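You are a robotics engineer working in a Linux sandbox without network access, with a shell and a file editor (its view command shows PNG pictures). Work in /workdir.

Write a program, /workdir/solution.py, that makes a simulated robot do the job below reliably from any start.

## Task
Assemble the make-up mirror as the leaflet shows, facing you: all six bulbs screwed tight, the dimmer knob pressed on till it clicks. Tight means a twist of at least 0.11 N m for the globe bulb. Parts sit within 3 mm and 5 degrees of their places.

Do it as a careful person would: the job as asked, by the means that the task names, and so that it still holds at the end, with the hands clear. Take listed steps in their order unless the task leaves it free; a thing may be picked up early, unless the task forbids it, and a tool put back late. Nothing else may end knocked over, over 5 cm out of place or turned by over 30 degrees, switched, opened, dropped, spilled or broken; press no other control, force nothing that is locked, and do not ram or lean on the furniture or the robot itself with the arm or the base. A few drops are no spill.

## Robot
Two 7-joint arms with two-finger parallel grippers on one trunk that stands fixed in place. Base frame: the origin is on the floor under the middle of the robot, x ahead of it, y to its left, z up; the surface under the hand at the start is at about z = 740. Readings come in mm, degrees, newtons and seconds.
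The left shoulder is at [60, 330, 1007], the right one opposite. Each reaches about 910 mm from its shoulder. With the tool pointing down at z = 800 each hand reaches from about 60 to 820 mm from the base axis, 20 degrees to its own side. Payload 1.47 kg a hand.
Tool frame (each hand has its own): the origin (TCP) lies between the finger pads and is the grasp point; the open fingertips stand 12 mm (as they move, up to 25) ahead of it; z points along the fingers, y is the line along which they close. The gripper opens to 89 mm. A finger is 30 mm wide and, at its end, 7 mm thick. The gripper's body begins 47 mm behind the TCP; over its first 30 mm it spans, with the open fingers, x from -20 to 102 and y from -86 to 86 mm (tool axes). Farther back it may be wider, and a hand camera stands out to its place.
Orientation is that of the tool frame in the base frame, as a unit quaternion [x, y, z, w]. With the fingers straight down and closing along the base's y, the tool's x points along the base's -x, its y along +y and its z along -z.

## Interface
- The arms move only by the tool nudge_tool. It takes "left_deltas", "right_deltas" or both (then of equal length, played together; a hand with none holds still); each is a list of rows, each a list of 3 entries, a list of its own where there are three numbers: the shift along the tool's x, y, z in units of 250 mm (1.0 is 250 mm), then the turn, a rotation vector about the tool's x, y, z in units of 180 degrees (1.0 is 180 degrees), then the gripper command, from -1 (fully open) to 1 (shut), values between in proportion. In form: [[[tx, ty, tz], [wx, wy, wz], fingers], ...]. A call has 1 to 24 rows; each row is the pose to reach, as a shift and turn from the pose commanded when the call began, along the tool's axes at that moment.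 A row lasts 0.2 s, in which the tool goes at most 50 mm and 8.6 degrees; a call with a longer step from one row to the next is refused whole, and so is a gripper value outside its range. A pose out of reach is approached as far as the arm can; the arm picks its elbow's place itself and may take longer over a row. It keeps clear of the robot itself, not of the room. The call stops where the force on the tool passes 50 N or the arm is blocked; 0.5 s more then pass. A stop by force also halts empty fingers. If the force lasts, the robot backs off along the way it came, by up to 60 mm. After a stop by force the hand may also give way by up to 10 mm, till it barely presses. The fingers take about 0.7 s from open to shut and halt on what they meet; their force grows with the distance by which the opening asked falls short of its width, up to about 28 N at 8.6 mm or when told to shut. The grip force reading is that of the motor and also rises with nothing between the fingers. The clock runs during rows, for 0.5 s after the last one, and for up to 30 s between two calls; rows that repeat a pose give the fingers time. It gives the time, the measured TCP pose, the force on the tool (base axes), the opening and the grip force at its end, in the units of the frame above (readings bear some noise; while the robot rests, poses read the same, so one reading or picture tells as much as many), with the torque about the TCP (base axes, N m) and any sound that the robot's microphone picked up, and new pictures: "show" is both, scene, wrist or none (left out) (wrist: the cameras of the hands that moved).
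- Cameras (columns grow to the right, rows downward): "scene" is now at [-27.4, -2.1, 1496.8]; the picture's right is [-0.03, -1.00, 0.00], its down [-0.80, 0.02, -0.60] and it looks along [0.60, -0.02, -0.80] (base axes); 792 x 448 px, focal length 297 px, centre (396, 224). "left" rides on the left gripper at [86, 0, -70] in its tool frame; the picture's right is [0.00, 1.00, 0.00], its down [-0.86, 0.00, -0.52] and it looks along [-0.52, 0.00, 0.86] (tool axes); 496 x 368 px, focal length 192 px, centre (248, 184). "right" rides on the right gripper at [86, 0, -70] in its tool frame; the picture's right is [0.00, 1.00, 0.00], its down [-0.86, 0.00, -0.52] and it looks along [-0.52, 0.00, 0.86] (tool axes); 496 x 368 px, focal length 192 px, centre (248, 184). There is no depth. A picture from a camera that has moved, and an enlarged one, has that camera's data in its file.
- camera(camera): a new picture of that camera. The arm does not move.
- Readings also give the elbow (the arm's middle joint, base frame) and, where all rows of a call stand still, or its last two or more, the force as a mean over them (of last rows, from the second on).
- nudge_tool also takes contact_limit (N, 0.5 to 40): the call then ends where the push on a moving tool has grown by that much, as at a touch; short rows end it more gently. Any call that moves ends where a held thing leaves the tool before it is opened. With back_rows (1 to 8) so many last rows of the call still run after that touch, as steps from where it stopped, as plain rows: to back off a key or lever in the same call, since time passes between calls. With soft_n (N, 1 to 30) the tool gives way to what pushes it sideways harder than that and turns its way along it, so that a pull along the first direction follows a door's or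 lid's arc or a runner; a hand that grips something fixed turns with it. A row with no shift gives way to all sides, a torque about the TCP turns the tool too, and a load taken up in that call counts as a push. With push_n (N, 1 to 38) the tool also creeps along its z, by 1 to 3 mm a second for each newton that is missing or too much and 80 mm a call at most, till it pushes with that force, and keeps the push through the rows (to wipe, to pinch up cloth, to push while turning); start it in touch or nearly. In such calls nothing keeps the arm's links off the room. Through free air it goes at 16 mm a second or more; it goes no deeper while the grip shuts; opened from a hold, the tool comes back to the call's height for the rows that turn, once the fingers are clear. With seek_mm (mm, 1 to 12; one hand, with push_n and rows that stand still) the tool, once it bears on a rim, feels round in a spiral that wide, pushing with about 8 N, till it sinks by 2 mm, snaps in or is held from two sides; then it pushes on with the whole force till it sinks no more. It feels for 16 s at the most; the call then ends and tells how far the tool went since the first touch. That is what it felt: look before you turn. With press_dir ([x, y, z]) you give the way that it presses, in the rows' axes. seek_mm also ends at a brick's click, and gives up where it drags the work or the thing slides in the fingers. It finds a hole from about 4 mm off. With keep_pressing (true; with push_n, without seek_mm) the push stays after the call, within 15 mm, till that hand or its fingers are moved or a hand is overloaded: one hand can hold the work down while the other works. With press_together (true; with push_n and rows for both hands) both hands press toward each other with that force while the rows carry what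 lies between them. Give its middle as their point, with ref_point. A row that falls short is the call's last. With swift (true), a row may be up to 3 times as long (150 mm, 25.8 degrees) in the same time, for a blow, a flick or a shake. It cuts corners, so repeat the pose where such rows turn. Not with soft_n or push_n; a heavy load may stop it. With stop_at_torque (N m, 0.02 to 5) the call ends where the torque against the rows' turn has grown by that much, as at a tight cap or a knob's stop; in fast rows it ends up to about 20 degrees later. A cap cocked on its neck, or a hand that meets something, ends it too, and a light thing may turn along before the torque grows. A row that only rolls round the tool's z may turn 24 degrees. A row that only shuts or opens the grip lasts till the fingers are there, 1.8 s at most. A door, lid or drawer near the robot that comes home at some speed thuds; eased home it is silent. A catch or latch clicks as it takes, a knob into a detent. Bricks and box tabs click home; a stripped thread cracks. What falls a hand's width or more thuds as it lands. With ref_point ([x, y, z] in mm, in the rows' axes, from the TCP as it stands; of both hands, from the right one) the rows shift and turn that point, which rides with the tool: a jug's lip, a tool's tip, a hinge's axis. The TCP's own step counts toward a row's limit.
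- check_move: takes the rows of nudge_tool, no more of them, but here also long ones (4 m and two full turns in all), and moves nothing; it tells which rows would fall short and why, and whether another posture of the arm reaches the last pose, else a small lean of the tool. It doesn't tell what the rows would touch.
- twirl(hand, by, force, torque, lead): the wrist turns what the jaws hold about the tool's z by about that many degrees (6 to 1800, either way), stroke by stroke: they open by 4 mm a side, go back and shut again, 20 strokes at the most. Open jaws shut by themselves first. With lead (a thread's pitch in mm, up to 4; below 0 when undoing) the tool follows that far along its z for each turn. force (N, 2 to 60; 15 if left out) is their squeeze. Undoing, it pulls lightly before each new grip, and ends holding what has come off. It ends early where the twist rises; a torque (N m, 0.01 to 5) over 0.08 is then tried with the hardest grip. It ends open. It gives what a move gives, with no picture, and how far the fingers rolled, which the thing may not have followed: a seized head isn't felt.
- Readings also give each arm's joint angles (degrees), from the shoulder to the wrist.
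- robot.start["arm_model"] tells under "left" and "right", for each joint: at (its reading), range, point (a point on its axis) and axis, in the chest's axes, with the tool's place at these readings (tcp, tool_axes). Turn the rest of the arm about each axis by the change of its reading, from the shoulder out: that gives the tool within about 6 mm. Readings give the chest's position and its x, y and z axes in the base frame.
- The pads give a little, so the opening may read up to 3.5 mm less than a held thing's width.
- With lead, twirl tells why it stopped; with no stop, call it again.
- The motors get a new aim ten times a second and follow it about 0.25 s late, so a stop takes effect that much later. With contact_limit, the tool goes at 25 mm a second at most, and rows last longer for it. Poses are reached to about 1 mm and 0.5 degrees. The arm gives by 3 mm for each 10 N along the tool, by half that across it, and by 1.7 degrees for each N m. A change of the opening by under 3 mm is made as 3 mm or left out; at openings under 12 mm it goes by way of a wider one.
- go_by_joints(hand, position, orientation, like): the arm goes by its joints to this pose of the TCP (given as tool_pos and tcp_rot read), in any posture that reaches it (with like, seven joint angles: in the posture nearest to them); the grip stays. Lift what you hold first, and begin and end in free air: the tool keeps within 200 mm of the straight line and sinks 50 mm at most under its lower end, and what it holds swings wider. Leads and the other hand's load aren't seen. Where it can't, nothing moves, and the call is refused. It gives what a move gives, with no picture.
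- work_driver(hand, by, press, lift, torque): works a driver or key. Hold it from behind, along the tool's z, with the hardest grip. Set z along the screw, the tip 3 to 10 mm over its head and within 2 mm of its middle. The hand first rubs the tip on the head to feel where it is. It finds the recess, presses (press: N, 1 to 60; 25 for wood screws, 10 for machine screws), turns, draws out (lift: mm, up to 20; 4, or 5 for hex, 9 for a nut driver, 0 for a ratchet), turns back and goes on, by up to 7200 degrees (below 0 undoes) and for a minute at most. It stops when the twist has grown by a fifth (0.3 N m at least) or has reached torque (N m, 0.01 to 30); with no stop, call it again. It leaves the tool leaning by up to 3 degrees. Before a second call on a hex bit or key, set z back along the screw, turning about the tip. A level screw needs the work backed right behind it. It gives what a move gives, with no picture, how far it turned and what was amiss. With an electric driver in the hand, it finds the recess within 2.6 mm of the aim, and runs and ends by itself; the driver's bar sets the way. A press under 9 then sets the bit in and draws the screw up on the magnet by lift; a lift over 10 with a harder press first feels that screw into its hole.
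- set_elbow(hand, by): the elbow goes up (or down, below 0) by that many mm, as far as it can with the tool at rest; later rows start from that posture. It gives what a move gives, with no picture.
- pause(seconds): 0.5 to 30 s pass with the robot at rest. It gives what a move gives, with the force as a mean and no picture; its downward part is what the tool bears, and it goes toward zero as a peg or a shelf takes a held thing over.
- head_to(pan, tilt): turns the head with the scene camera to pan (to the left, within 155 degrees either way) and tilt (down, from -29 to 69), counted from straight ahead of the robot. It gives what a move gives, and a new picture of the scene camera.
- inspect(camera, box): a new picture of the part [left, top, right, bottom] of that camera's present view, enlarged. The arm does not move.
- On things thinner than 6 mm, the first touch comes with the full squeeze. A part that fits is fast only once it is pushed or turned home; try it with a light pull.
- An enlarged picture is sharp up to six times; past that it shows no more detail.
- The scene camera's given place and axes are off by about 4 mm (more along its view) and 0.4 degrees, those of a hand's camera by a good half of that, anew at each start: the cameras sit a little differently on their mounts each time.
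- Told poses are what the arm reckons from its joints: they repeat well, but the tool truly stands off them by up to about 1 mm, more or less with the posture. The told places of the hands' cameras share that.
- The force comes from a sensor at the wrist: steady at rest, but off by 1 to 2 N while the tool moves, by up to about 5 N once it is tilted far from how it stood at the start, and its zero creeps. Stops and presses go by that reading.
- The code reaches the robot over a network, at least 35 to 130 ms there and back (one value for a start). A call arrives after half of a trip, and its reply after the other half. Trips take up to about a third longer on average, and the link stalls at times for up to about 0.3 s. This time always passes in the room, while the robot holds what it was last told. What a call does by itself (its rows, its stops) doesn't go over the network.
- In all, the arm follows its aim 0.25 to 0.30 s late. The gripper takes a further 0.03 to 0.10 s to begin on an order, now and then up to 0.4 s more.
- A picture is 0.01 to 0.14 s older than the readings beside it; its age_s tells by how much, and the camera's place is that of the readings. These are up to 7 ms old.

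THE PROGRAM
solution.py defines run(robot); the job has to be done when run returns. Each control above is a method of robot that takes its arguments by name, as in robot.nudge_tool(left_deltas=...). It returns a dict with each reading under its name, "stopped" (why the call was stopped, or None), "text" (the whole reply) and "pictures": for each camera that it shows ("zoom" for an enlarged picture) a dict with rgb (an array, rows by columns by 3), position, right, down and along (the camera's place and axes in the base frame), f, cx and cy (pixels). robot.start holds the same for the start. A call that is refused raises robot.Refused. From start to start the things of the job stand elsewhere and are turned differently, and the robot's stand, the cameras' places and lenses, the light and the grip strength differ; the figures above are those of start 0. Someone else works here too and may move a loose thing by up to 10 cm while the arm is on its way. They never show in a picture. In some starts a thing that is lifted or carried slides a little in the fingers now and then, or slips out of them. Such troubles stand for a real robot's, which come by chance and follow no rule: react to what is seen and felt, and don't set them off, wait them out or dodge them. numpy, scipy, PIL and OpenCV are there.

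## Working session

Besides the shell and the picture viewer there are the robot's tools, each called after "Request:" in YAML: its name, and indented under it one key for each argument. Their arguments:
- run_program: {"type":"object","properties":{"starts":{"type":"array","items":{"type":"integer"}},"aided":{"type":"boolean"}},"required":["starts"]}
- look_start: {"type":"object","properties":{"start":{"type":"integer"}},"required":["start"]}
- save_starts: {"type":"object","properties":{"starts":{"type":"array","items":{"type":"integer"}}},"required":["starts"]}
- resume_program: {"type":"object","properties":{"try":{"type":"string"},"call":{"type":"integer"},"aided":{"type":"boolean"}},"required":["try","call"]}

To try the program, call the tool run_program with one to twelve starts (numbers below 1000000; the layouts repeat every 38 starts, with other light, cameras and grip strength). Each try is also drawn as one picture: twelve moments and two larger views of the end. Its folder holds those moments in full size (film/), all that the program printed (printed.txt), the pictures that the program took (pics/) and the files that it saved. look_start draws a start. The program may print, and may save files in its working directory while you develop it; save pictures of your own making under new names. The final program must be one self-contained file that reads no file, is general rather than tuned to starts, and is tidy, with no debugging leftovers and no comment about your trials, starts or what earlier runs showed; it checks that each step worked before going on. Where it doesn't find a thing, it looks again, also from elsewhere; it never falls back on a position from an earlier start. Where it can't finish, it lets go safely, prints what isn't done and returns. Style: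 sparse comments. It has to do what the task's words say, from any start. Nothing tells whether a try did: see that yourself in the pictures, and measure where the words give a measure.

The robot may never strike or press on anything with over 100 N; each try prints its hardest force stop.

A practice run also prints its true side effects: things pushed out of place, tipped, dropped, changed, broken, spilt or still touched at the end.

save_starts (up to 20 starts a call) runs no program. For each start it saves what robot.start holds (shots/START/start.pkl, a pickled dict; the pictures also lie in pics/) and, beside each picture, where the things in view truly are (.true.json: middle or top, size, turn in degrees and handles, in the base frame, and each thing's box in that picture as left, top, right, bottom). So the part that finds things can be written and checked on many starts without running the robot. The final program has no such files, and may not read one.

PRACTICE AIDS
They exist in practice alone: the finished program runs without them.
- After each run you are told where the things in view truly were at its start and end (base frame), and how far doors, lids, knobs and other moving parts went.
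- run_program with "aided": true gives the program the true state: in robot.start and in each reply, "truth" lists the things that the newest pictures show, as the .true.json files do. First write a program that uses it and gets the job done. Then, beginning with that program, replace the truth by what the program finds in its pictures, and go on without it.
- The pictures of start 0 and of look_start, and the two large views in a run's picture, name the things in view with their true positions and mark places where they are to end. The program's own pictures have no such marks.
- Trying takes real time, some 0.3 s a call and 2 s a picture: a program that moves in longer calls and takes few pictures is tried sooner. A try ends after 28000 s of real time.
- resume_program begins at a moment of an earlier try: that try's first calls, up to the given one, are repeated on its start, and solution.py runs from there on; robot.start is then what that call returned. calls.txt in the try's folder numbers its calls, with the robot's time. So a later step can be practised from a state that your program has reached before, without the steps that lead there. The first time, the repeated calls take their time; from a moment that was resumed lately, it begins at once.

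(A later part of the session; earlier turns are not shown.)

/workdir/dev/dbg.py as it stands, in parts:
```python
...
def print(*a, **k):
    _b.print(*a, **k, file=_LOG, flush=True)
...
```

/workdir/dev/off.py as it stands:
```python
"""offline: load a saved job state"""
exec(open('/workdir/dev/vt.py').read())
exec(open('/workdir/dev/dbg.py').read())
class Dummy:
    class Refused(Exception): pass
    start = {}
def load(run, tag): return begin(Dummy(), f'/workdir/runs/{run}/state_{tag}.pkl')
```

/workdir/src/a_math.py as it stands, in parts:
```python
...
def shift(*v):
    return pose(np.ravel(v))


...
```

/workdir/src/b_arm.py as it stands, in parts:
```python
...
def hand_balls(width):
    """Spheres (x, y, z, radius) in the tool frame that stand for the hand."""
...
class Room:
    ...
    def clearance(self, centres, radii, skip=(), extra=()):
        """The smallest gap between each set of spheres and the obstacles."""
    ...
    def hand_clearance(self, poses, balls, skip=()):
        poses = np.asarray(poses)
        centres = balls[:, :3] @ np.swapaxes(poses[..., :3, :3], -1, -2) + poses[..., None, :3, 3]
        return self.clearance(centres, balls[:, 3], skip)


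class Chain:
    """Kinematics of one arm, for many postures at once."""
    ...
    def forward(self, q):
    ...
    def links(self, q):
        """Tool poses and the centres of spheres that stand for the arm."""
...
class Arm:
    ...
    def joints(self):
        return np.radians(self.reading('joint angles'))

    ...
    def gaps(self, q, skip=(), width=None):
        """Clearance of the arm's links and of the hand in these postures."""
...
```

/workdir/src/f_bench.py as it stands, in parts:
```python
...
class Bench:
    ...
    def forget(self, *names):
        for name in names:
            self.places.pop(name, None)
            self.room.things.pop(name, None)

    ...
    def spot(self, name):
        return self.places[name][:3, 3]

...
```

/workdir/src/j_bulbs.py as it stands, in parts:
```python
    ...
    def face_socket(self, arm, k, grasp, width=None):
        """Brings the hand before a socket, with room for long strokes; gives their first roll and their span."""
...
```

View /workdir/v/a.png

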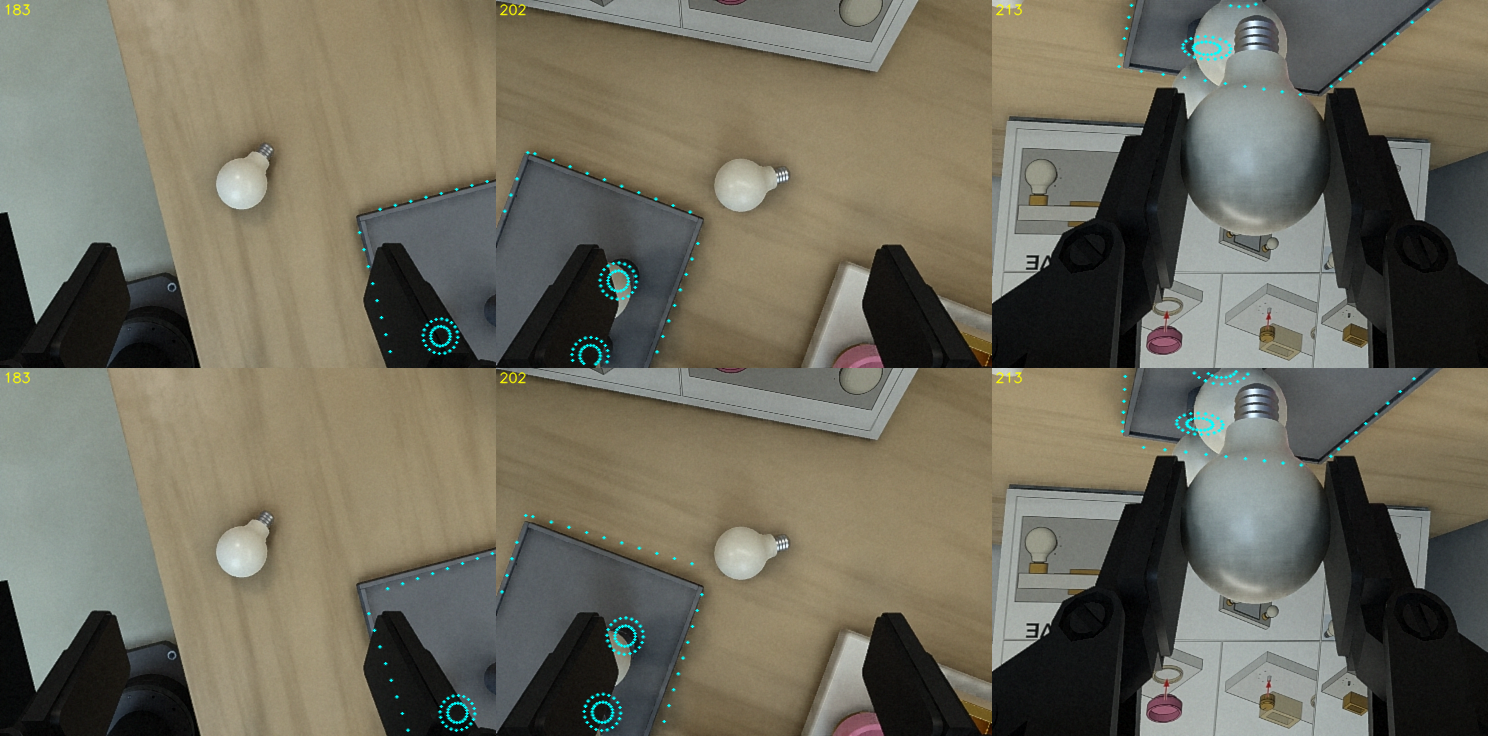

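```bash
cd /workdir && cat > dev/w6.py <<'E'
import os; os.environ['FAKE']='1'
exec(open('/workdir/dev/off.py').read())
job = load('031_start5', 'c489'); arm = job.right
print(job.table, job.spot('foot'))
for q in ([-42,26,62,116,-29,54,92],[4,33,31,90,-33,100,-42]):
    q = np.radians(q); T, C = arm.chain.links(q); print(T[:3,3], T[:3,2], T[:3,0])
    for c, r in zip(C, Chain.RADII):
        G = {n: job.room.clearance(c[None], r, set(job.room.things) - {n}) for n in job.room.things}; n = min(G, key=G.get)
        print('  ', c, r, n, round(float(G[n]), 1))
    print(sorted((round(float(job.room.hand_clearance(T, hand_balls(40), set(job.room.things) - {n})),1), n) for n in job.room.things)[:3])
# replan
job.state['right_joint angles'] = [-42,26,62,116,-29,54,92]; job.state['right_tool_pos'] = [549.3,-203.3,867.1]
T = arm.chain.forward(arm.joints[None])[0][0]; job.state['right_tcp_rot'] = Rotation.from_matrix(T[:3,:3]).as_quat(); job.state['right_opening'] = 39.3
arm.held = 'bulb 16'; arm.grasp = shift(0,0,-8); arm.width = 0; job.forget('bulb 16')
def go(way, halvings=3):
    print(np.degrees(way)); q0 = arm.joints
    for q in way:
        P = q0 + (q - q0) * np.linspace(0, 1, 13)[:, None]
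        for p, T, a, h in zip(P, arm.chain.forward(P)[0], *arm.gaps(P)): print(np.degrees(p).round(), T[:3,3].round(), round(a), round(h))
        q0 = q
    raise SystemExit
arm.go = go
job.face_socket(arm, 1, arm.grasp)
E
python3 dev/w6.py; grep -n "^499\|^498" runs/031_start5/calls.txt; ls runs/031_start5/film
```

```text
[221.  38. 740.] [583.16  48.49 739.55]
[ 551.43 -201.59  871.01] [ 0.01 -0.   -1.  ] [ 0.55 -0.84  0.01]
   [  60.  -330.  1007.1] 70 mast 200.0
   [  91.49 -358.38 1094.  ] 62 mast 200.0
   [ 123.93 -387.62 1183.53] 60 mast 200.0
   [ 179.16 -406.16 1265.04] 58 mast 200.0
   [ 190.5  -356.73 1277.07] 58 mast 200.0
   [ 215.31 -435.92 1242.24] 58 walls 68.1
   [ 298.19 -374.99 1279.06] 55 mast 200.0
   [ 351.79 -337.83 1232.74] 50 mast 200.0
   [ 405.39 -300.66 1186.41] 48 mast 200.0
   [ 452.29 -268.14 1145.88] 46 mast 200.0
   [ 462.77 -212.19 1116.56] 46 mast 200.0
   [ 508.79 -277.62 1117.3 ] 46 mast 200.0
   [ 547.81 -201.2  1125.78] 45 mast 200.0
   [ 548.38 -201.26 1085.79] 44 mast 200.0
   [ 548.94 -201.31 1045.79] 42 mast 200.0
[(42.0, 'bulb 16'), (86.7, 'holder 4'), (88.6, 'holder 3')]
[ 503.84 -198.39  899.08] [-0.3  -0.57 -0.76] [ 0.   0.8 -0.6]
   [  60.  -330.  1007.1] 70 mast 200.0
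   [ 112.54 -326.35 1088.18] 62 mast 200.0
   [ 166.67 -322.59 1171.73] 60 mast 200.0
   [ 237.08 -304.1  1240.56] 58 mast 200.0
   [ 232.88 -252.15 1240.94] 58 mast 200.0
   [ 277.05 -326.39 1215.69] 58 mast 200.0
   [ 339.64 -251.06 1264.11] 55 mast 200.0
   [ 394.13 -205.94 1226.75] 50 mast 200.0
   [ 448.62 -160.83 1189.4 ] 48 frame 189.7
   [ 496.3  -121.35 1156.71] 46 frame 110.9
   [ 502.05  -66.31 1124.51] 46 frame 71.5
   [ 558.65 -120.   1142.22] 46 frame 66.7
   [ 581.28  -52.72 1093.26] 45 frame -9.6
   [ 569.12  -75.59 1062.78] 44 frame -2.9
   [ 556.96  -98.46 1032.3 ] 42 frame 23.7
[(29.7, 'bulb in socket 3'), (39.6, 'bulb in socket 5'), (48.9, 'frame')]
[[  62.13  -14.      2.45  154.42 -110.08   74.54  -61.16]
 [ 105.36   -4.95  -50.19  142.53 -119.92   71.11 -156.61]]
[-42.  26.  62. 116. -29.  54.  92.] [ 551. -202.  871.] 68 60
[-33.  23.  57. 119. -36.  56.  79.] [ 528. -195.  854.] 91 44
[-25.  19.  52. 122. -43.  57.  66.] [ 511. -194.  847.] 81 40
[-16.  16.  47. 126. -49.  59.  54.] [ 499. -193.  848.] 76 43
[ -7.  13.  42. 129. -56.  61.  41.] [ 492. -191.  857.] 84 39
[  1.   9.  37. 132. -63.  63.  28.] [ 488. -186.  873.] 101 31
[ 10.   6.  32. 135. -70.  64.  15.] [ 485. -177.  893.] 122 52
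[ 19.   3.  27. 138. -76.  66.   3.] [ 481. -163.  917.] 140 81
[ 27.  -1.  22. 142. -83.  68. -10.] [ 476. -146.  941.] 140 80
[ 36.  -4.  17. 145. -90.  69. -23.] [ 468. -125.  967.] 140 78
[ 45.  -7.  12. 148. -97.  71. -36.] [ 455. -102.  991.] 129 77
[  53.  -11.    7.  151. -103.   73.  -48.] [ 439.  -78. 1013.] 119 87
[  62.  -14.    2.  154. -110.   75.  -61.] [ 418.  -53. 1032.] 108 104
[  62.  -14.    2.  154. -110.   75.  -61.] [ 418.  -53. 1032.] 108 104
[  66.  -13.   -2.  153. -111.   74.  -69.] [ 424.  -50. 1031.] 114 99
[  69.  -12.   -6.  152. -112.   74.  -77.] [ 429.  -46. 1030.] 119 94
[  73.  -12.  -11.  151. -113.   74.  -85.] [ 435.  -44. 1029.] 124 88
[  77.  -11.  -15.  150. -113.   73.  -93.] [ 441.  -41. 1028.] 128 83
[  80.  -10.  -19.  149. -114.   73. -101.] [ 447.  -38. 1028.] 132 78
[  84.   -9.  -24.  148. -115.   73. -109.] [ 453.  -36. 1027.] 137 74
[  87.   -9.  -28.  147. -116.   73. -117.] [ 460.  -34. 1027.] 141 70
[  91.   -8.  -33.  146. -117.   72. -125.] [ 466.  -32. 1027.] 145 67
[  95.   -7.  -37.  146. -117.   72. -133.] [ 473.  -31. 1028.] 149 62
[  98.   -6.  -41.  145. -118.   72. -141.] [ 480.  -29. 1029.] 152 56
[ 102.   -6.  -46.  144. -119.   71. -149.] [ 486.  -28. 1031.] 153 50
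[ 105.   -5.  -50.  143. -120.   71. -157.] [ 493.  -27. 1034.] 155 43
498:498 830.4 s inspect
499:499 838.3 s go_by_joints
00_0s.png
01_39s.png
02_75s.png
03_126s.png
04_178s.png
05_251s.png
06_346s.png
07_485s.png
08_632s.png
09_782s.png
10_915s.png
11_1047s.png
```

```bash
cd /workdir; ls; wc -l src/*.py
```

```text
dev
pics
runs
shots
solution.py
src
start0
v
   107 src/a_math.py
   402 src/b_arm.py
   276 src/c_picture.py
   147 src/d_parts.py
   207 src/e_find.py
   334 src/f_bench.py
   155 src/g_job.py
   170 src/h_foot.py
   140 src/i_frame.py
   187 src/j_bulbs.py
   106 src/k_run.py
  2231 total
```

```bash
cd /workdir; cat src/a_math.py src/b_arm.py
```

```text
"""Assembles the make-up mirror: foot, knob, dish, frame, then six bulbs."""
import cv2
import numpy as np
from scipy.spatial.transform import Rotation

X, Y, Z = np.eye(3)
TABLE = 740.0


class Trouble(Exception):
    """A step did not work out."""


class Cramped(Trouble):
    """There is no room or reach for a move."""


class Moved(Trouble):
    """A thing is not where it was seen."""


class Slipped(Trouble):
    """A held thing left the fingers."""


# ---------------------------------------------------------------- geometry

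def norm(v):
    return np.linalg.norm(v, axis=-1)


def unit(v):
    v = np.asarray(v, float)
    return v / np.maximum(norm(v), 1e-9)[..., None]


def wrap(degrees, period=360):
    return (degrees + period / 2) % period - period / 2


def angle(a, b):
    return np.degrees(np.arccos(np.clip(unit(a) @ unit(b), -1, 1)))


def pose(position=(0, 0, 0), rotation=np.eye(3)):
    T = np.eye(4)
    T[:3, :3], T[:3, 3] = rotation, position
    return T


def shift(*v):
    return pose(np.ravel(v))


def turn(axis, degrees, about=(0, 0, 0)):
    R = Rotation.from_rotvec(unit(axis) * np.radians(degrees)).as_matrix()
    return pose(about - R @ about, R)


def twist(v):
    """Pose from a shift in mm and a rotation vector in degrees."""
    return pose(v[:3], Rotation.from_rotvec(v[3:], degrees=True).as_matrix())


def pointing(position, z, x):
    z = unit(z)
    x = unit(x - z * (x @ z))
    return pose(position, np.column_stack([x, np.cross(z, x), z]))


def flat(x, y, z, yaw):
    return shift(x, y, z) @ turn(Z, yaw)


def heading(degrees):
    return turn(Z, degrees)[:3, 0]


def yaw_of(T):
    return np.degrees(np.arctan2(T[1, 0], T[0, 0]))


def inv(T):
    return np.linalg.inv(T)


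def apply(T, points):
    return np.asarray(points, float) @ T[:3, :3].T + T[:3, 3]


def rotvec(R):
    return Rotation.from_matrix(R[..., :3, :3]).as_rotvec(degrees=True)


def rolled(A, B):
    """How far B is rolled on from A about their z."""
    return (yaw_of(inv(A) @ B) + 20) % 360 - 20


def between(poses, step, swing):
    """Poses along straight lines through the given ones, without the first."""
    out = []
    for A, B in zip(poses, poses[1:]):
        w, d = rotvec(inv(A) @ B), B[:3, 3] - A[:3, 3]
        n = int(np.ceil(max(norm(d) / step, norm(w) / swing, 1e-3)))
        out += [shift(d * s) @ A @ twist(np.r_[0, 0, 0, w * s]) for s in np.arange(1, n + 1) / n]
    return out


# ---------------------------------------------------------------- the room and the arms

PARKED = np.radians([-8, -42, 0, 130, 0, 92, 0])


def tip_depth(width):
    return np.interp(width, [0, 18, 48, 70, 89], [24, 25, 23, 18.5, 12])


def hand_balls(width):
    """Spheres (x, y, z, radius) in the tool frame that stand for the hand."""
    tip, half = tip_depth(width), width / 2
    knuckle = np.array([np.interp(width, [18, 48, 89], v) for v in ([50, 62, 76], [-46, -54, -68])])
    root = np.array([half + 12, tip - 48])
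    finger = [(x, half + 3.5, tip - 3.5, 3.6) for x in (-12, -4, 4, 12)]
    finger += [(x, half + 6.5, tip - back, 6.6) for x in (-9.5, 0, 9.5) for back in (15, 27, 39)]
    finger += [(0, *(root + (knuckle - root) * s), 12) for s in (0, .5, 1)]
    finger += [(0, 50, -80, 14), (4, 28, -71, 25), (4, 24, -105, 30)]
    body = [(4, 0, -71, 25), (0, 0, -135, 42), (90, 0, -80, 21), (60, 0, -100, 20), (-42, 0, -100, 20)]
    return np.array(finger + [(x, -y, z, r) for x, y, z, r in finger] + body)


def as_balls(shape):
    rows = []
    for T, half, rounding in shape:
        half = (half[0], *half)[-3:]
        r = min(half)
        ticks = [np.linspace(r - h, h - r, 1 + int(np.ceil((h - r) / 14))) for h in half]
        rows += [(*p, r + rounding) for p in apply(T, np.stack(np.meshgrid(*ticks), -1).reshape(-1, 3))]
    return np.array(rows)


class Room:
    """Named obstacles, each a list of (pose, half sizes, rounding): boxes or, with two sizes, cylinders."""

    def __init__(self, things):
        self.things = things

    def clearance(self, centres, radii, skip=(), extra=()):
        """The smallest gap between each set of spheres and the obstacles."""
        gap = np.full(centres.shape[:-2], 200.0)
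        points = centres.reshape(-1, 3).astype('f4')
        if not len(points):
            return gap
        low, high = points.min(0) - 150, points.max(0) + 150
        boxes = [b for name, bs in self.things.items() if name not in skip for b in bs]
        for T, half, radius in boxes + list(extra):
            span = np.abs(T[:3, :3]) @ (half[0], *half)[-3:] + radius
            if np.any(T[:3, 3] + span < low) or np.any(T[:3, 3] - span > high):
                continue
            B = inv(T).astype('f4')
            d = np.abs(B[:3, :3] @ points.T + B[:3, 3:])
            d = (d if len(half) == 3 else np.stack([np.hypot(d[0], d[1]), d[2]])) - np.array(half, 'f4')[:, None]
            d = np.sqrt((np.maximum(d, 0) ** 2).sum(0)) + np.minimum(d.max(0), 0)
            gap = np.minimum(gap, (d.reshape(centres.shape[:-1]) - radii).min(-1) - radius)
        return gap

    def hand_clearance(self, poses, balls, skip=()):
        poses = np.asarray(poses)
        centres = balls[:, :3] @ np.swapaxes(poses[..., :3, :3], -1, -2) + poses[..., None, :3, 3]
        return self.clearance(centres, balls[:, 3], skip)


class Chain:
    """Kinematics of one arm, for many postures at once."""

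    RADII = np.array([70, 62, 60, 58, 58, 58, 55, 50, 48, 46, 46, 46, 45, 44, 42])

    def __init__(self, model, chest):
        self.zero, self.limits = np.radians(model['at']), np.radians(model['range'])
        self.points = apply(chest, model['point'])
        self.axes = unit(model['axis']) @ chest[:3, :3].T
        self.tool = chest @ pose(model['tcp'], Rotation.from_matrix(np.array(model['tool_axes']).T).as_matrix())
        self.skew = np.array([np.cross(np.eye(3), a) for a in self.axes])
        self.skew2 = self.skew @ self.skew

    def forward(self, q):
        n = len(q)
        R, t = np.tile(np.eye(3), (n, 1, 1)), np.zeros((n, 3))
        points, axes = np.empty((n, 7, 3)), np.empty((n, 7, 3))
        sin, cos = np.sin(q - self.zero)[..., None, None], np.cos(q - self.zero)[..., None, None]
        for i in range(7):
            points[:, i], axes[:, i] = R @ self.points[i] + t, R @ self.axes[i]
            R = R @ (np.eye(3) + sin[:, i] * self.skew[i] + (1 - cos[:, i]) * self.skew2[i])
            t = points[:, i] - R @ self.points[i]
        T = np.zeros((n, 4, 4))
        T[:, :3, :3], T[:, :3, 3], T[:, 3, 3] = R, t, 1
        return T @ self.tool, points, axes

    def step(self, q, goal, damping=1e-5):
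        T, points, axes = self.forward(q)
        J = np.concatenate([np.cross(axes, T[:, None, :3, 3] - points) / 1000, axes], 2)
        E = goal[..., :3, :3] @ T[:, :3, :3].transpose(0, 2, 1)
        w = (E[:, [2, 0, 1], [1, 2, 0]] - E[:, [1, 2, 0], [2, 0, 1]]) / 2
        w = unit(w) * np.arctan2(norm(w), (np.trace(E, axis1=1, axis2=2) - 1) / 2)[:, None]
        e = np.c_[(goal[..., :3, 3] - T[:, :3, 3]) / 1000, w]
        dq = (J @ np.linalg.solve(J.transpose(0, 2, 1) @ J + damping * np.eye(6), e[..., None]))[..., 0]
        dq /= np.maximum(1, np.abs(dq).max(1, keepdims=True) / .5)
        return q + dq, norm(e * [1000, 1000, 1000, 100, 100, 100])

    def margin(self, q):
        room = np.degrees(np.minimum(q - self.limits[:, 0], self.limits[:, 1] - q))
        room[..., 3] = np.minimum(room[..., 3], np.degrees(q[..., 3]) - 28)
        return room.min(-1)

    def solve(self, goal, seeds):
        q = seeds
        for i in range(24):
            q, error = self.step(q, goal, 1e-3 if i < 14 else 1e-6)
        q = wrap(q, 2 * np.pi)
        return q[(error < .2) & (self.margin(q) > 0)]

    def follow(self, q, poses):
        """Postures that the arm passes along these poses, and the worst miss."""
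        path, worst = [q], np.zeros(len(q))
        for T in poses:
            for _ in range(3):
                q, error = self.step(q, T)
            path.append(q)
            worst = np.maximum(worst, error)
        return np.stack(path, 1), worst

    def links(self, q):
        """Tool poses and the centres of spheres that stand for the arm."""
        T, p, a = self.forward(q.reshape(-1, 7))
        shoulder, upper, elbow, wrist, flange, z = p[:, 1], p[:, 2], p[:, 3], p[:, 4], p[:, 6], T[:, :3, 2]
        fore = a[:, 4] * np.sign(((elbow - wrist) * a[:, 4]).sum(1))[:, None]
        centres = np.stack([shoulder, shoulder * .67 + upper * .33, shoulder * .33 + upper * .67,
                            upper * .5 + elbow * .5, elbow + 45 * a[:, 3], elbow - 45 * a[:, 3],
                            wrist + 280 * fore, wrist + 200 * fore, wrist + 120 * fore, wrist + 50 * fore,
                            wrist + 40 * a[:, 5], wrist - 40 * a[:, 5],
                            flange - 105 * z, flange - 65 * z, flange - 25 * z], 1)
        return T.reshape(*q.shape[:-1], 4, 4), centres.reshape(*q.shape[:-1], -1, 3)


class Arm:
    """One arm with its hand and camera."""

    def __init__(self, job, side):
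        self.job, self.side, self.room = job, side, job.room
        self.sign = 1 if side == 'left' else -1
        start = job.robot.start
        self.chain = Chain(start['arm_model'][side], pose(start['chest position'], np.array(start['chest axes']).T))
        self.width = self.reading('opening')
        self.held, self.grasp, self.source = None, np.eye(4), None
        self.bias = np.zeros(3)
        self.bias = start['pictures'][side]['position'] - apply(self.pose, (86, 0, -70))
        self.camera = Camera(job, side, lambda: self.pose)
        self.other = None

    def reading(self, name):
        return np.array(self.job.state[f'{self.side}_{name}'], float)

    @property
    def pose(self):
        return pose(self.reading('tool_pos') + self.bias, Rotation.from_quat(self.reading('tcp_rot')).as_matrix())

    @property
    def joints(self):
        return np.radians(self.reading('joint angles'))

    @property
    def opening(self):
        return float(self.reading('opening'))

    @property
    def twist(self):
        return self.reading('torque') @ self.pose[:3, 2]

    @property
    def parked(self):
        return np.abs(self.joints - PARKED).max() < .3

    def balls(self, width=None):
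        width = max(self.width, self.opening) if width is None else width
        if not self.held:
            return hand_balls(width)
        load = as_balls(SHAPES[self.held.split()[0]])
        return np.vstack([hand_balls(width), np.c_[apply(inv(self.grasp), load[:, :3]), load[:, 3]]])

    @property
    def load(self):
        """The pose of the held thing."""
        return self.pose @ inv(self.grasp)

    def strain(self, poses):
        """A rough cost for poses near the end of the arm's reach."""
        poses = np.asarray(poses)
        stretch = norm(poses[..., :3, 3] - 269 * poses[..., :3, 2] - self.chain.points[1])
        return np.where(stretch > 725, np.inf, (np.maximum(0, stretch - 620) + np.maximum(0, 300 - stretch)) / 25)

    def as_obstacle(self):
        T, centres = self.chain.links(self.joints)
        hand = [(T @ shift(0, 0, -70), (20, 70, 45), 15), (T @ shift(70, 0, -85), (15, 0, 0), 22),
                (T @ shift(0, 0, -5), (10, self.opening / 2 + 8, 22), 7)]
        return [(shift(c), (0, 0, 0), r) for c, r in zip(centres, Chain.RADII)] + hand

    def gaps(self, q, skip=(), width=None):
        """Clearance of the arm's links and of the hand in these postures."""
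        T, centres = self.chain.links(q)
        balls, other = self.balls(width), self.other.as_obstacle()
        hand = balls[:, :3] @ np.swapaxes(T[..., :3, :3], -1, -2) + T[..., None, :3, 3]
        base = [(shift(*self.chain.points[0, :2], 850), (0, 0, 160), 75)]
        arm = np.minimum(self.room.clearance(centres[..., 1:, :], Chain.RADII[1:], (), other),
                         self.room.clearance(centres[..., 8:, :], Chain.RADII[8:], self.room.things, base))
        return arm, self.room.clearance(hand, balls[:, 3], skip, other + base)

    # -- plain moves

    def rows(self, steps, **options):
        fingers = float(np.clip(1 - 2 * self.width / 89, -1, 1))
        rows = [[(S[:3, 3] / 250).tolist(), (rotvec(S) / 180).tolist(), fingers] for S in steps]
        stopped = self.job.call('nudge_tool', **{f'{self.side}_deltas': rows}, **options)['stopped']
        if stopped and 'left the tool' in stopped:
            raise Slipped('a thing slipped out of the fingers')
        return stopped

    def move(self, *poses, step=45, swing=8, settle=0, width=None, **options):
        """Goes along straight lines; tells whether a touch stopped it."""
        self.width = self.width if width is None else width
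        path = between([self.pose, *poses], step, swing)
        path += path[-1:] * settle
        while path:
            back = inv(self.pose)
            if self.rows([back @ T for T in path[:24]], **options):
                if not options:
                    raise Trouble('the arm was stopped')
                return True
            if 'out of reach' in self.job.state['text']:
                raise Trouble('a pose was out of reach')
            path = path[24:]
        return False

    def roll(self, degrees, advance=0., pace=22, axis=np.eye(4), **options):
        """Rolls the hand about the z of a pose in its own frame; tells whether something stopped it."""
        n = max(1, int(np.ceil(abs(degrees) / pace)))
        step = axis @ shift(0, 0, advance / n) @ turn(Z, degrees / n) @ inv(axis)
        for count in map(len, np.array_split(range(n), -(-n // 23))):
            if self.rows([np.linalg.matrix_power(step, min(i + 1, count)) for i in range(count + 1)], **options):
                return True
        return False

    def press(self, way, force, rows=2, **options):
        self.rows([np.eye(4)] * rows, push_n=force, press_dir=(way @ self.pose[:3, :3]).tolist(), **options)

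    def insert(self, goal, way, short, force=5, step=2):
        """Carries the held thing to a pose, feeling for the hole if it stops short; tells whether it got there."""
        def left():
            return (goal - self.load)[:3, 3] @ way

        self.move(goal @ self.grasp, step=step, settle=1, contact_limit=2.5)
        for seek in (False, True):
            if seek and left() > short:
                self.press(way, force, seek_mm=4)
            before = np.inf
            while short < left() < before - 1.5:
                before = left()
                self.press(way, force, 4)
        return left() <= short

    def grip(self, width):
        self.width = width
        self.rows([np.eye(4)])
        return self.opening

    # -- planned moves

    def rate(self, paths, misses, skip, width):
        """A cost in seconds for how cramped each joint path is."""
        cost = np.full(len(paths), np.inf)
        margin = self.chain.margin(paths).min(1)
        pace = np.degrees(np.abs(np.diff(paths, axis=1)).max((1, 2), initial=0))
        ok = (misses < .5) & (margin > 3) & (pace < 25)
        if ok.any():
            arm, hand = self.gaps(paths[ok], skip, width)
            arm = arm.min(1)
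            flipped = np.maximum(0, np.abs(paths[ok, -1, 4]) - 1.7) + np.maximum(0, .3 - paths[ok, -1, 5])
            flipped += 3 * np.maximum(0, paths[ok, :, 3].max(1) - 2.6)
            cost[ok] = (np.maximum(0, 18 - margin[ok]) ** 2 * .04 + np.maximum(0, 60 - arm) ** 2 * .004
                        + np.maximum(0, pace[ok] - 10) * .4 + 2.5 * flipped
                        + np.where((arm < 13) | (hand[:, 0] < 2), np.inf, 0))
        return cost

    def postures(self, poses, skip=(), width=None, count=48):
        """Postures at the first pose from which the arm can follow the rest, with costs."""
        rng = np.random.default_rng(count + self.job.setbacks)
        seeds = np.radians(rng.uniform([-110, -50, -150, 40, -170, -60, -170], [110, 90, 150, 150, 170, 150, 170], (count, 7)))
        seeds[:count // 4] = self.joints + rng.normal(0, .3, (count // 4, 7))
        q = self.chain.solve(poses[0], seeds)
        if not len(q):
            return q, np.zeros(0)
        cost = self.rate(*self.chain.follow(q, between(poses, 30, 8)), skip, width)
        return q[np.isfinite(cost)], cost[np.isfinite(cost)]

    def passable(self, a, b, skip):
        """Whether going by the joints from postures a to b stays well clear."""
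        s = np.linspace(0, 1, int(np.clip(np.abs(b - a).max() / .12, 8, 30)))
        paths = a[:, None] + (b - a)[:, None] * s[:, None]
        p = self.chain.forward(paths.reshape(-1, 7))[0][:, :3, 3].reshape(len(a), -1, 3)
        line = p[:, :1] + (p[:, -1:] - p[:, :1]) * s[:, None]
        ok = (norm(p - line).max(1) < 170) & (p[..., 2].min(1) > p[:, [0, -1], 2].min(1) - 35)
        if ok.any():
            gone = norm(np.diff(p[ok], axis=1, prepend=p[ok, :1])).cumsum(1) / 4
            clear = np.ones(ok.sum(), bool)
            for gap in self.gaps(paths[ok], skip):
                need = np.minimum(30, np.minimum(gap[:, :1] + gone, gap[:, -1:] + gone[:, -1:] - gone) - 4)
                clear &= (gap >= need).all(1)
            ok[ok] = clear
        return ok

    def route(self, goals, costs, skip=()):
        """Grows two trees of free moves till they meet: gives the cost, the goal's index and the postures to go by."""
        def seconds(a, b):
            return 1 + np.degrees(np.abs(a - b).max(-1)) / 50

        rng = np.random.default_rng(1 + self.job.setbacks)
        trees, tried = ([(0, 0, [self.joints])], [(c, i, [q]) for i, (c, q) in enumerate(zip(costs, goals))]), set()
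        for _ in range(9):
            tips = [np.array([way[-1] for _, _, way in tree]) for tree in trees]
            total = np.add.outer(*[[c for c, _, _ in tree] for tree in trees]) + seconds(tips[0][:, None], tips[1])
            pairs = [p for p in zip(*np.unravel_index(np.argsort(total, None), total.shape)) if p not in tried][:60]
            tried.update(pairs)
            for a, b in (np.transpose(pairs[n:n + 12]) for n in range(0, len(pairs), 12)):
                for k in np.flatnonzero(self.passable(tips[0][a], tips[1][b], skip)):
                    return total[a[k], b[k]], trees[1][b[k]][1], trees[0][a[k]][2][1:] + trees[1][b[k]][2][::-1]
            for tree, own, others in zip(trees, tips, tips[::-1]):
                parents, aims = rng.integers(len(own), size=150), others[rng.integers(len(others), size=150)]
                q = own[parents] + (aims - own[parents]) * rng.uniform(0, .6, (150, 1))
                q += rng.normal(0, 1, q.shape) * rng.choice([.12, .25, .5], (150, 1))
                gap = np.where(self.chain.margin(q) > 6, np.minimum(*self.gaps(q, skip)), 0)
                keep = np.flatnonzero(gap > 45)[:40]
                for k in keep[self.passable(own[parents[keep]], q[keep], skip)][:16] if len(keep) else ():
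                    cost, index, way = tree[parents[k]]
                    tree.append((cost + seconds(way[-1], q[k]), index, way + [q[k]]))
        return np.inf, 0, None

    def straight(self, poses, skip, width):
        """The cost of going on to these poses along straight lines from where the arm is."""
        lead = between([self.pose, poses[0]], 30, 8)
        path, miss = self.chain.follow(self.joints[None], lead + between(poses, 30, 8))
        gap = self.gaps(path[0, :len(lead) + 1], skip)[1]
        if gap.min() < min(20, gap[0] - 3, gap[-1] - 3):
            return np.inf
        return self.rate(path[:, 1:], miss, skip, width)[0] + .17 * len(lead)

    def plan(self, options, skip=(), width=None, enough=3):
        """Picks among (cost, poses): gives the index and the postures to go by, none for straight lines."""
        order = sorted((i for i, o in enumerate(options) if np.isfinite(o[0])), key=lambda i: options[i][0])
        order = order[:30] + order[30::1 + len(order) // 50]
        for count in (48, 200):
            goals, choice, usable = [], (np.inf, 0, []), 0
            for i in order:
                base, poses = options[i]
                if usable >= enough and base > min(choice[0], *(g[0] + 2 for g in goals)) - 1 or usable >= 4 * enough:
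                    break
                q, cost = self.postures(poses, skip, width, count)
                if len(q):
                    cost, far = base + cost, np.degrees(np.abs(q - self.joints).max(1)) / 50
                    goals += [(cost[k], i, q[k], far[k]) for k in np.argsort(cost + far)[:4]]
                    choice, usable = min(choice, (base + self.straight(poses, skip, width), i, [])), usable + 1
            goals = sorted((g for g in goals if g[0] + g[3] + 1 < choice[0]), key=lambda g: g[0] + g[3])[:8]
            if goals:
                cost, k, way = self.route([g[2] for g in goals], [g[0] for g in goals], skip)
                choice = (cost, goals[k][1], way) if cost < choice[0] else choice
            if np.isfinite(choice[0]):
                return choice[1:]
        raise Cramped(f'the {self.side} arm finds no way there')

    def reach(self, options, skip=(), width=None, step=45):
        """Goes to the first pose of the best option and gives that option's index."""
        index, way = self.plan(options, skip, width)
        self.go(way)
        if not way or width not in (None, self.width):
            self.move(options[index][1][0], step=step, width=width, settle=1)
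        return index

    def go(self, way, halvings=3):
        for q in way:
            T = self.chain.forward(q[None])[0][0]
            try:
                stopped = self.job.call('go_by_joints', hand=self.side, position=T[:3, 3].tolist(),
                                        orientation=Rotation.from_matrix(T[:3, :3]).as_quat().tolist(),
                                        like=np.degrees(q).tolist())['stopped']
            except self.job.robot.Refused as refusal:
                if not halvings:
                    raise Trouble(f'a move was refused: {refusal}')
                stopped = self.go([(self.joints + q) / 2, q], halvings - 1)
            if stopped:
                raise (Slipped if 'left the tool' in stopped else Trouble)(stopped)

    def park(self):
        """Draws the arm back beside the table, out of the scene camera's view."""
        if not self.parked:
            way = self.route([PARKED], [0])[2]
            if way is None:
                raise Trouble(f'the {self.side} arm finds no way back')
            self.go(way)

    def travel(self, *poses, **options):
        self.reach([(0, poses)], **options)
```

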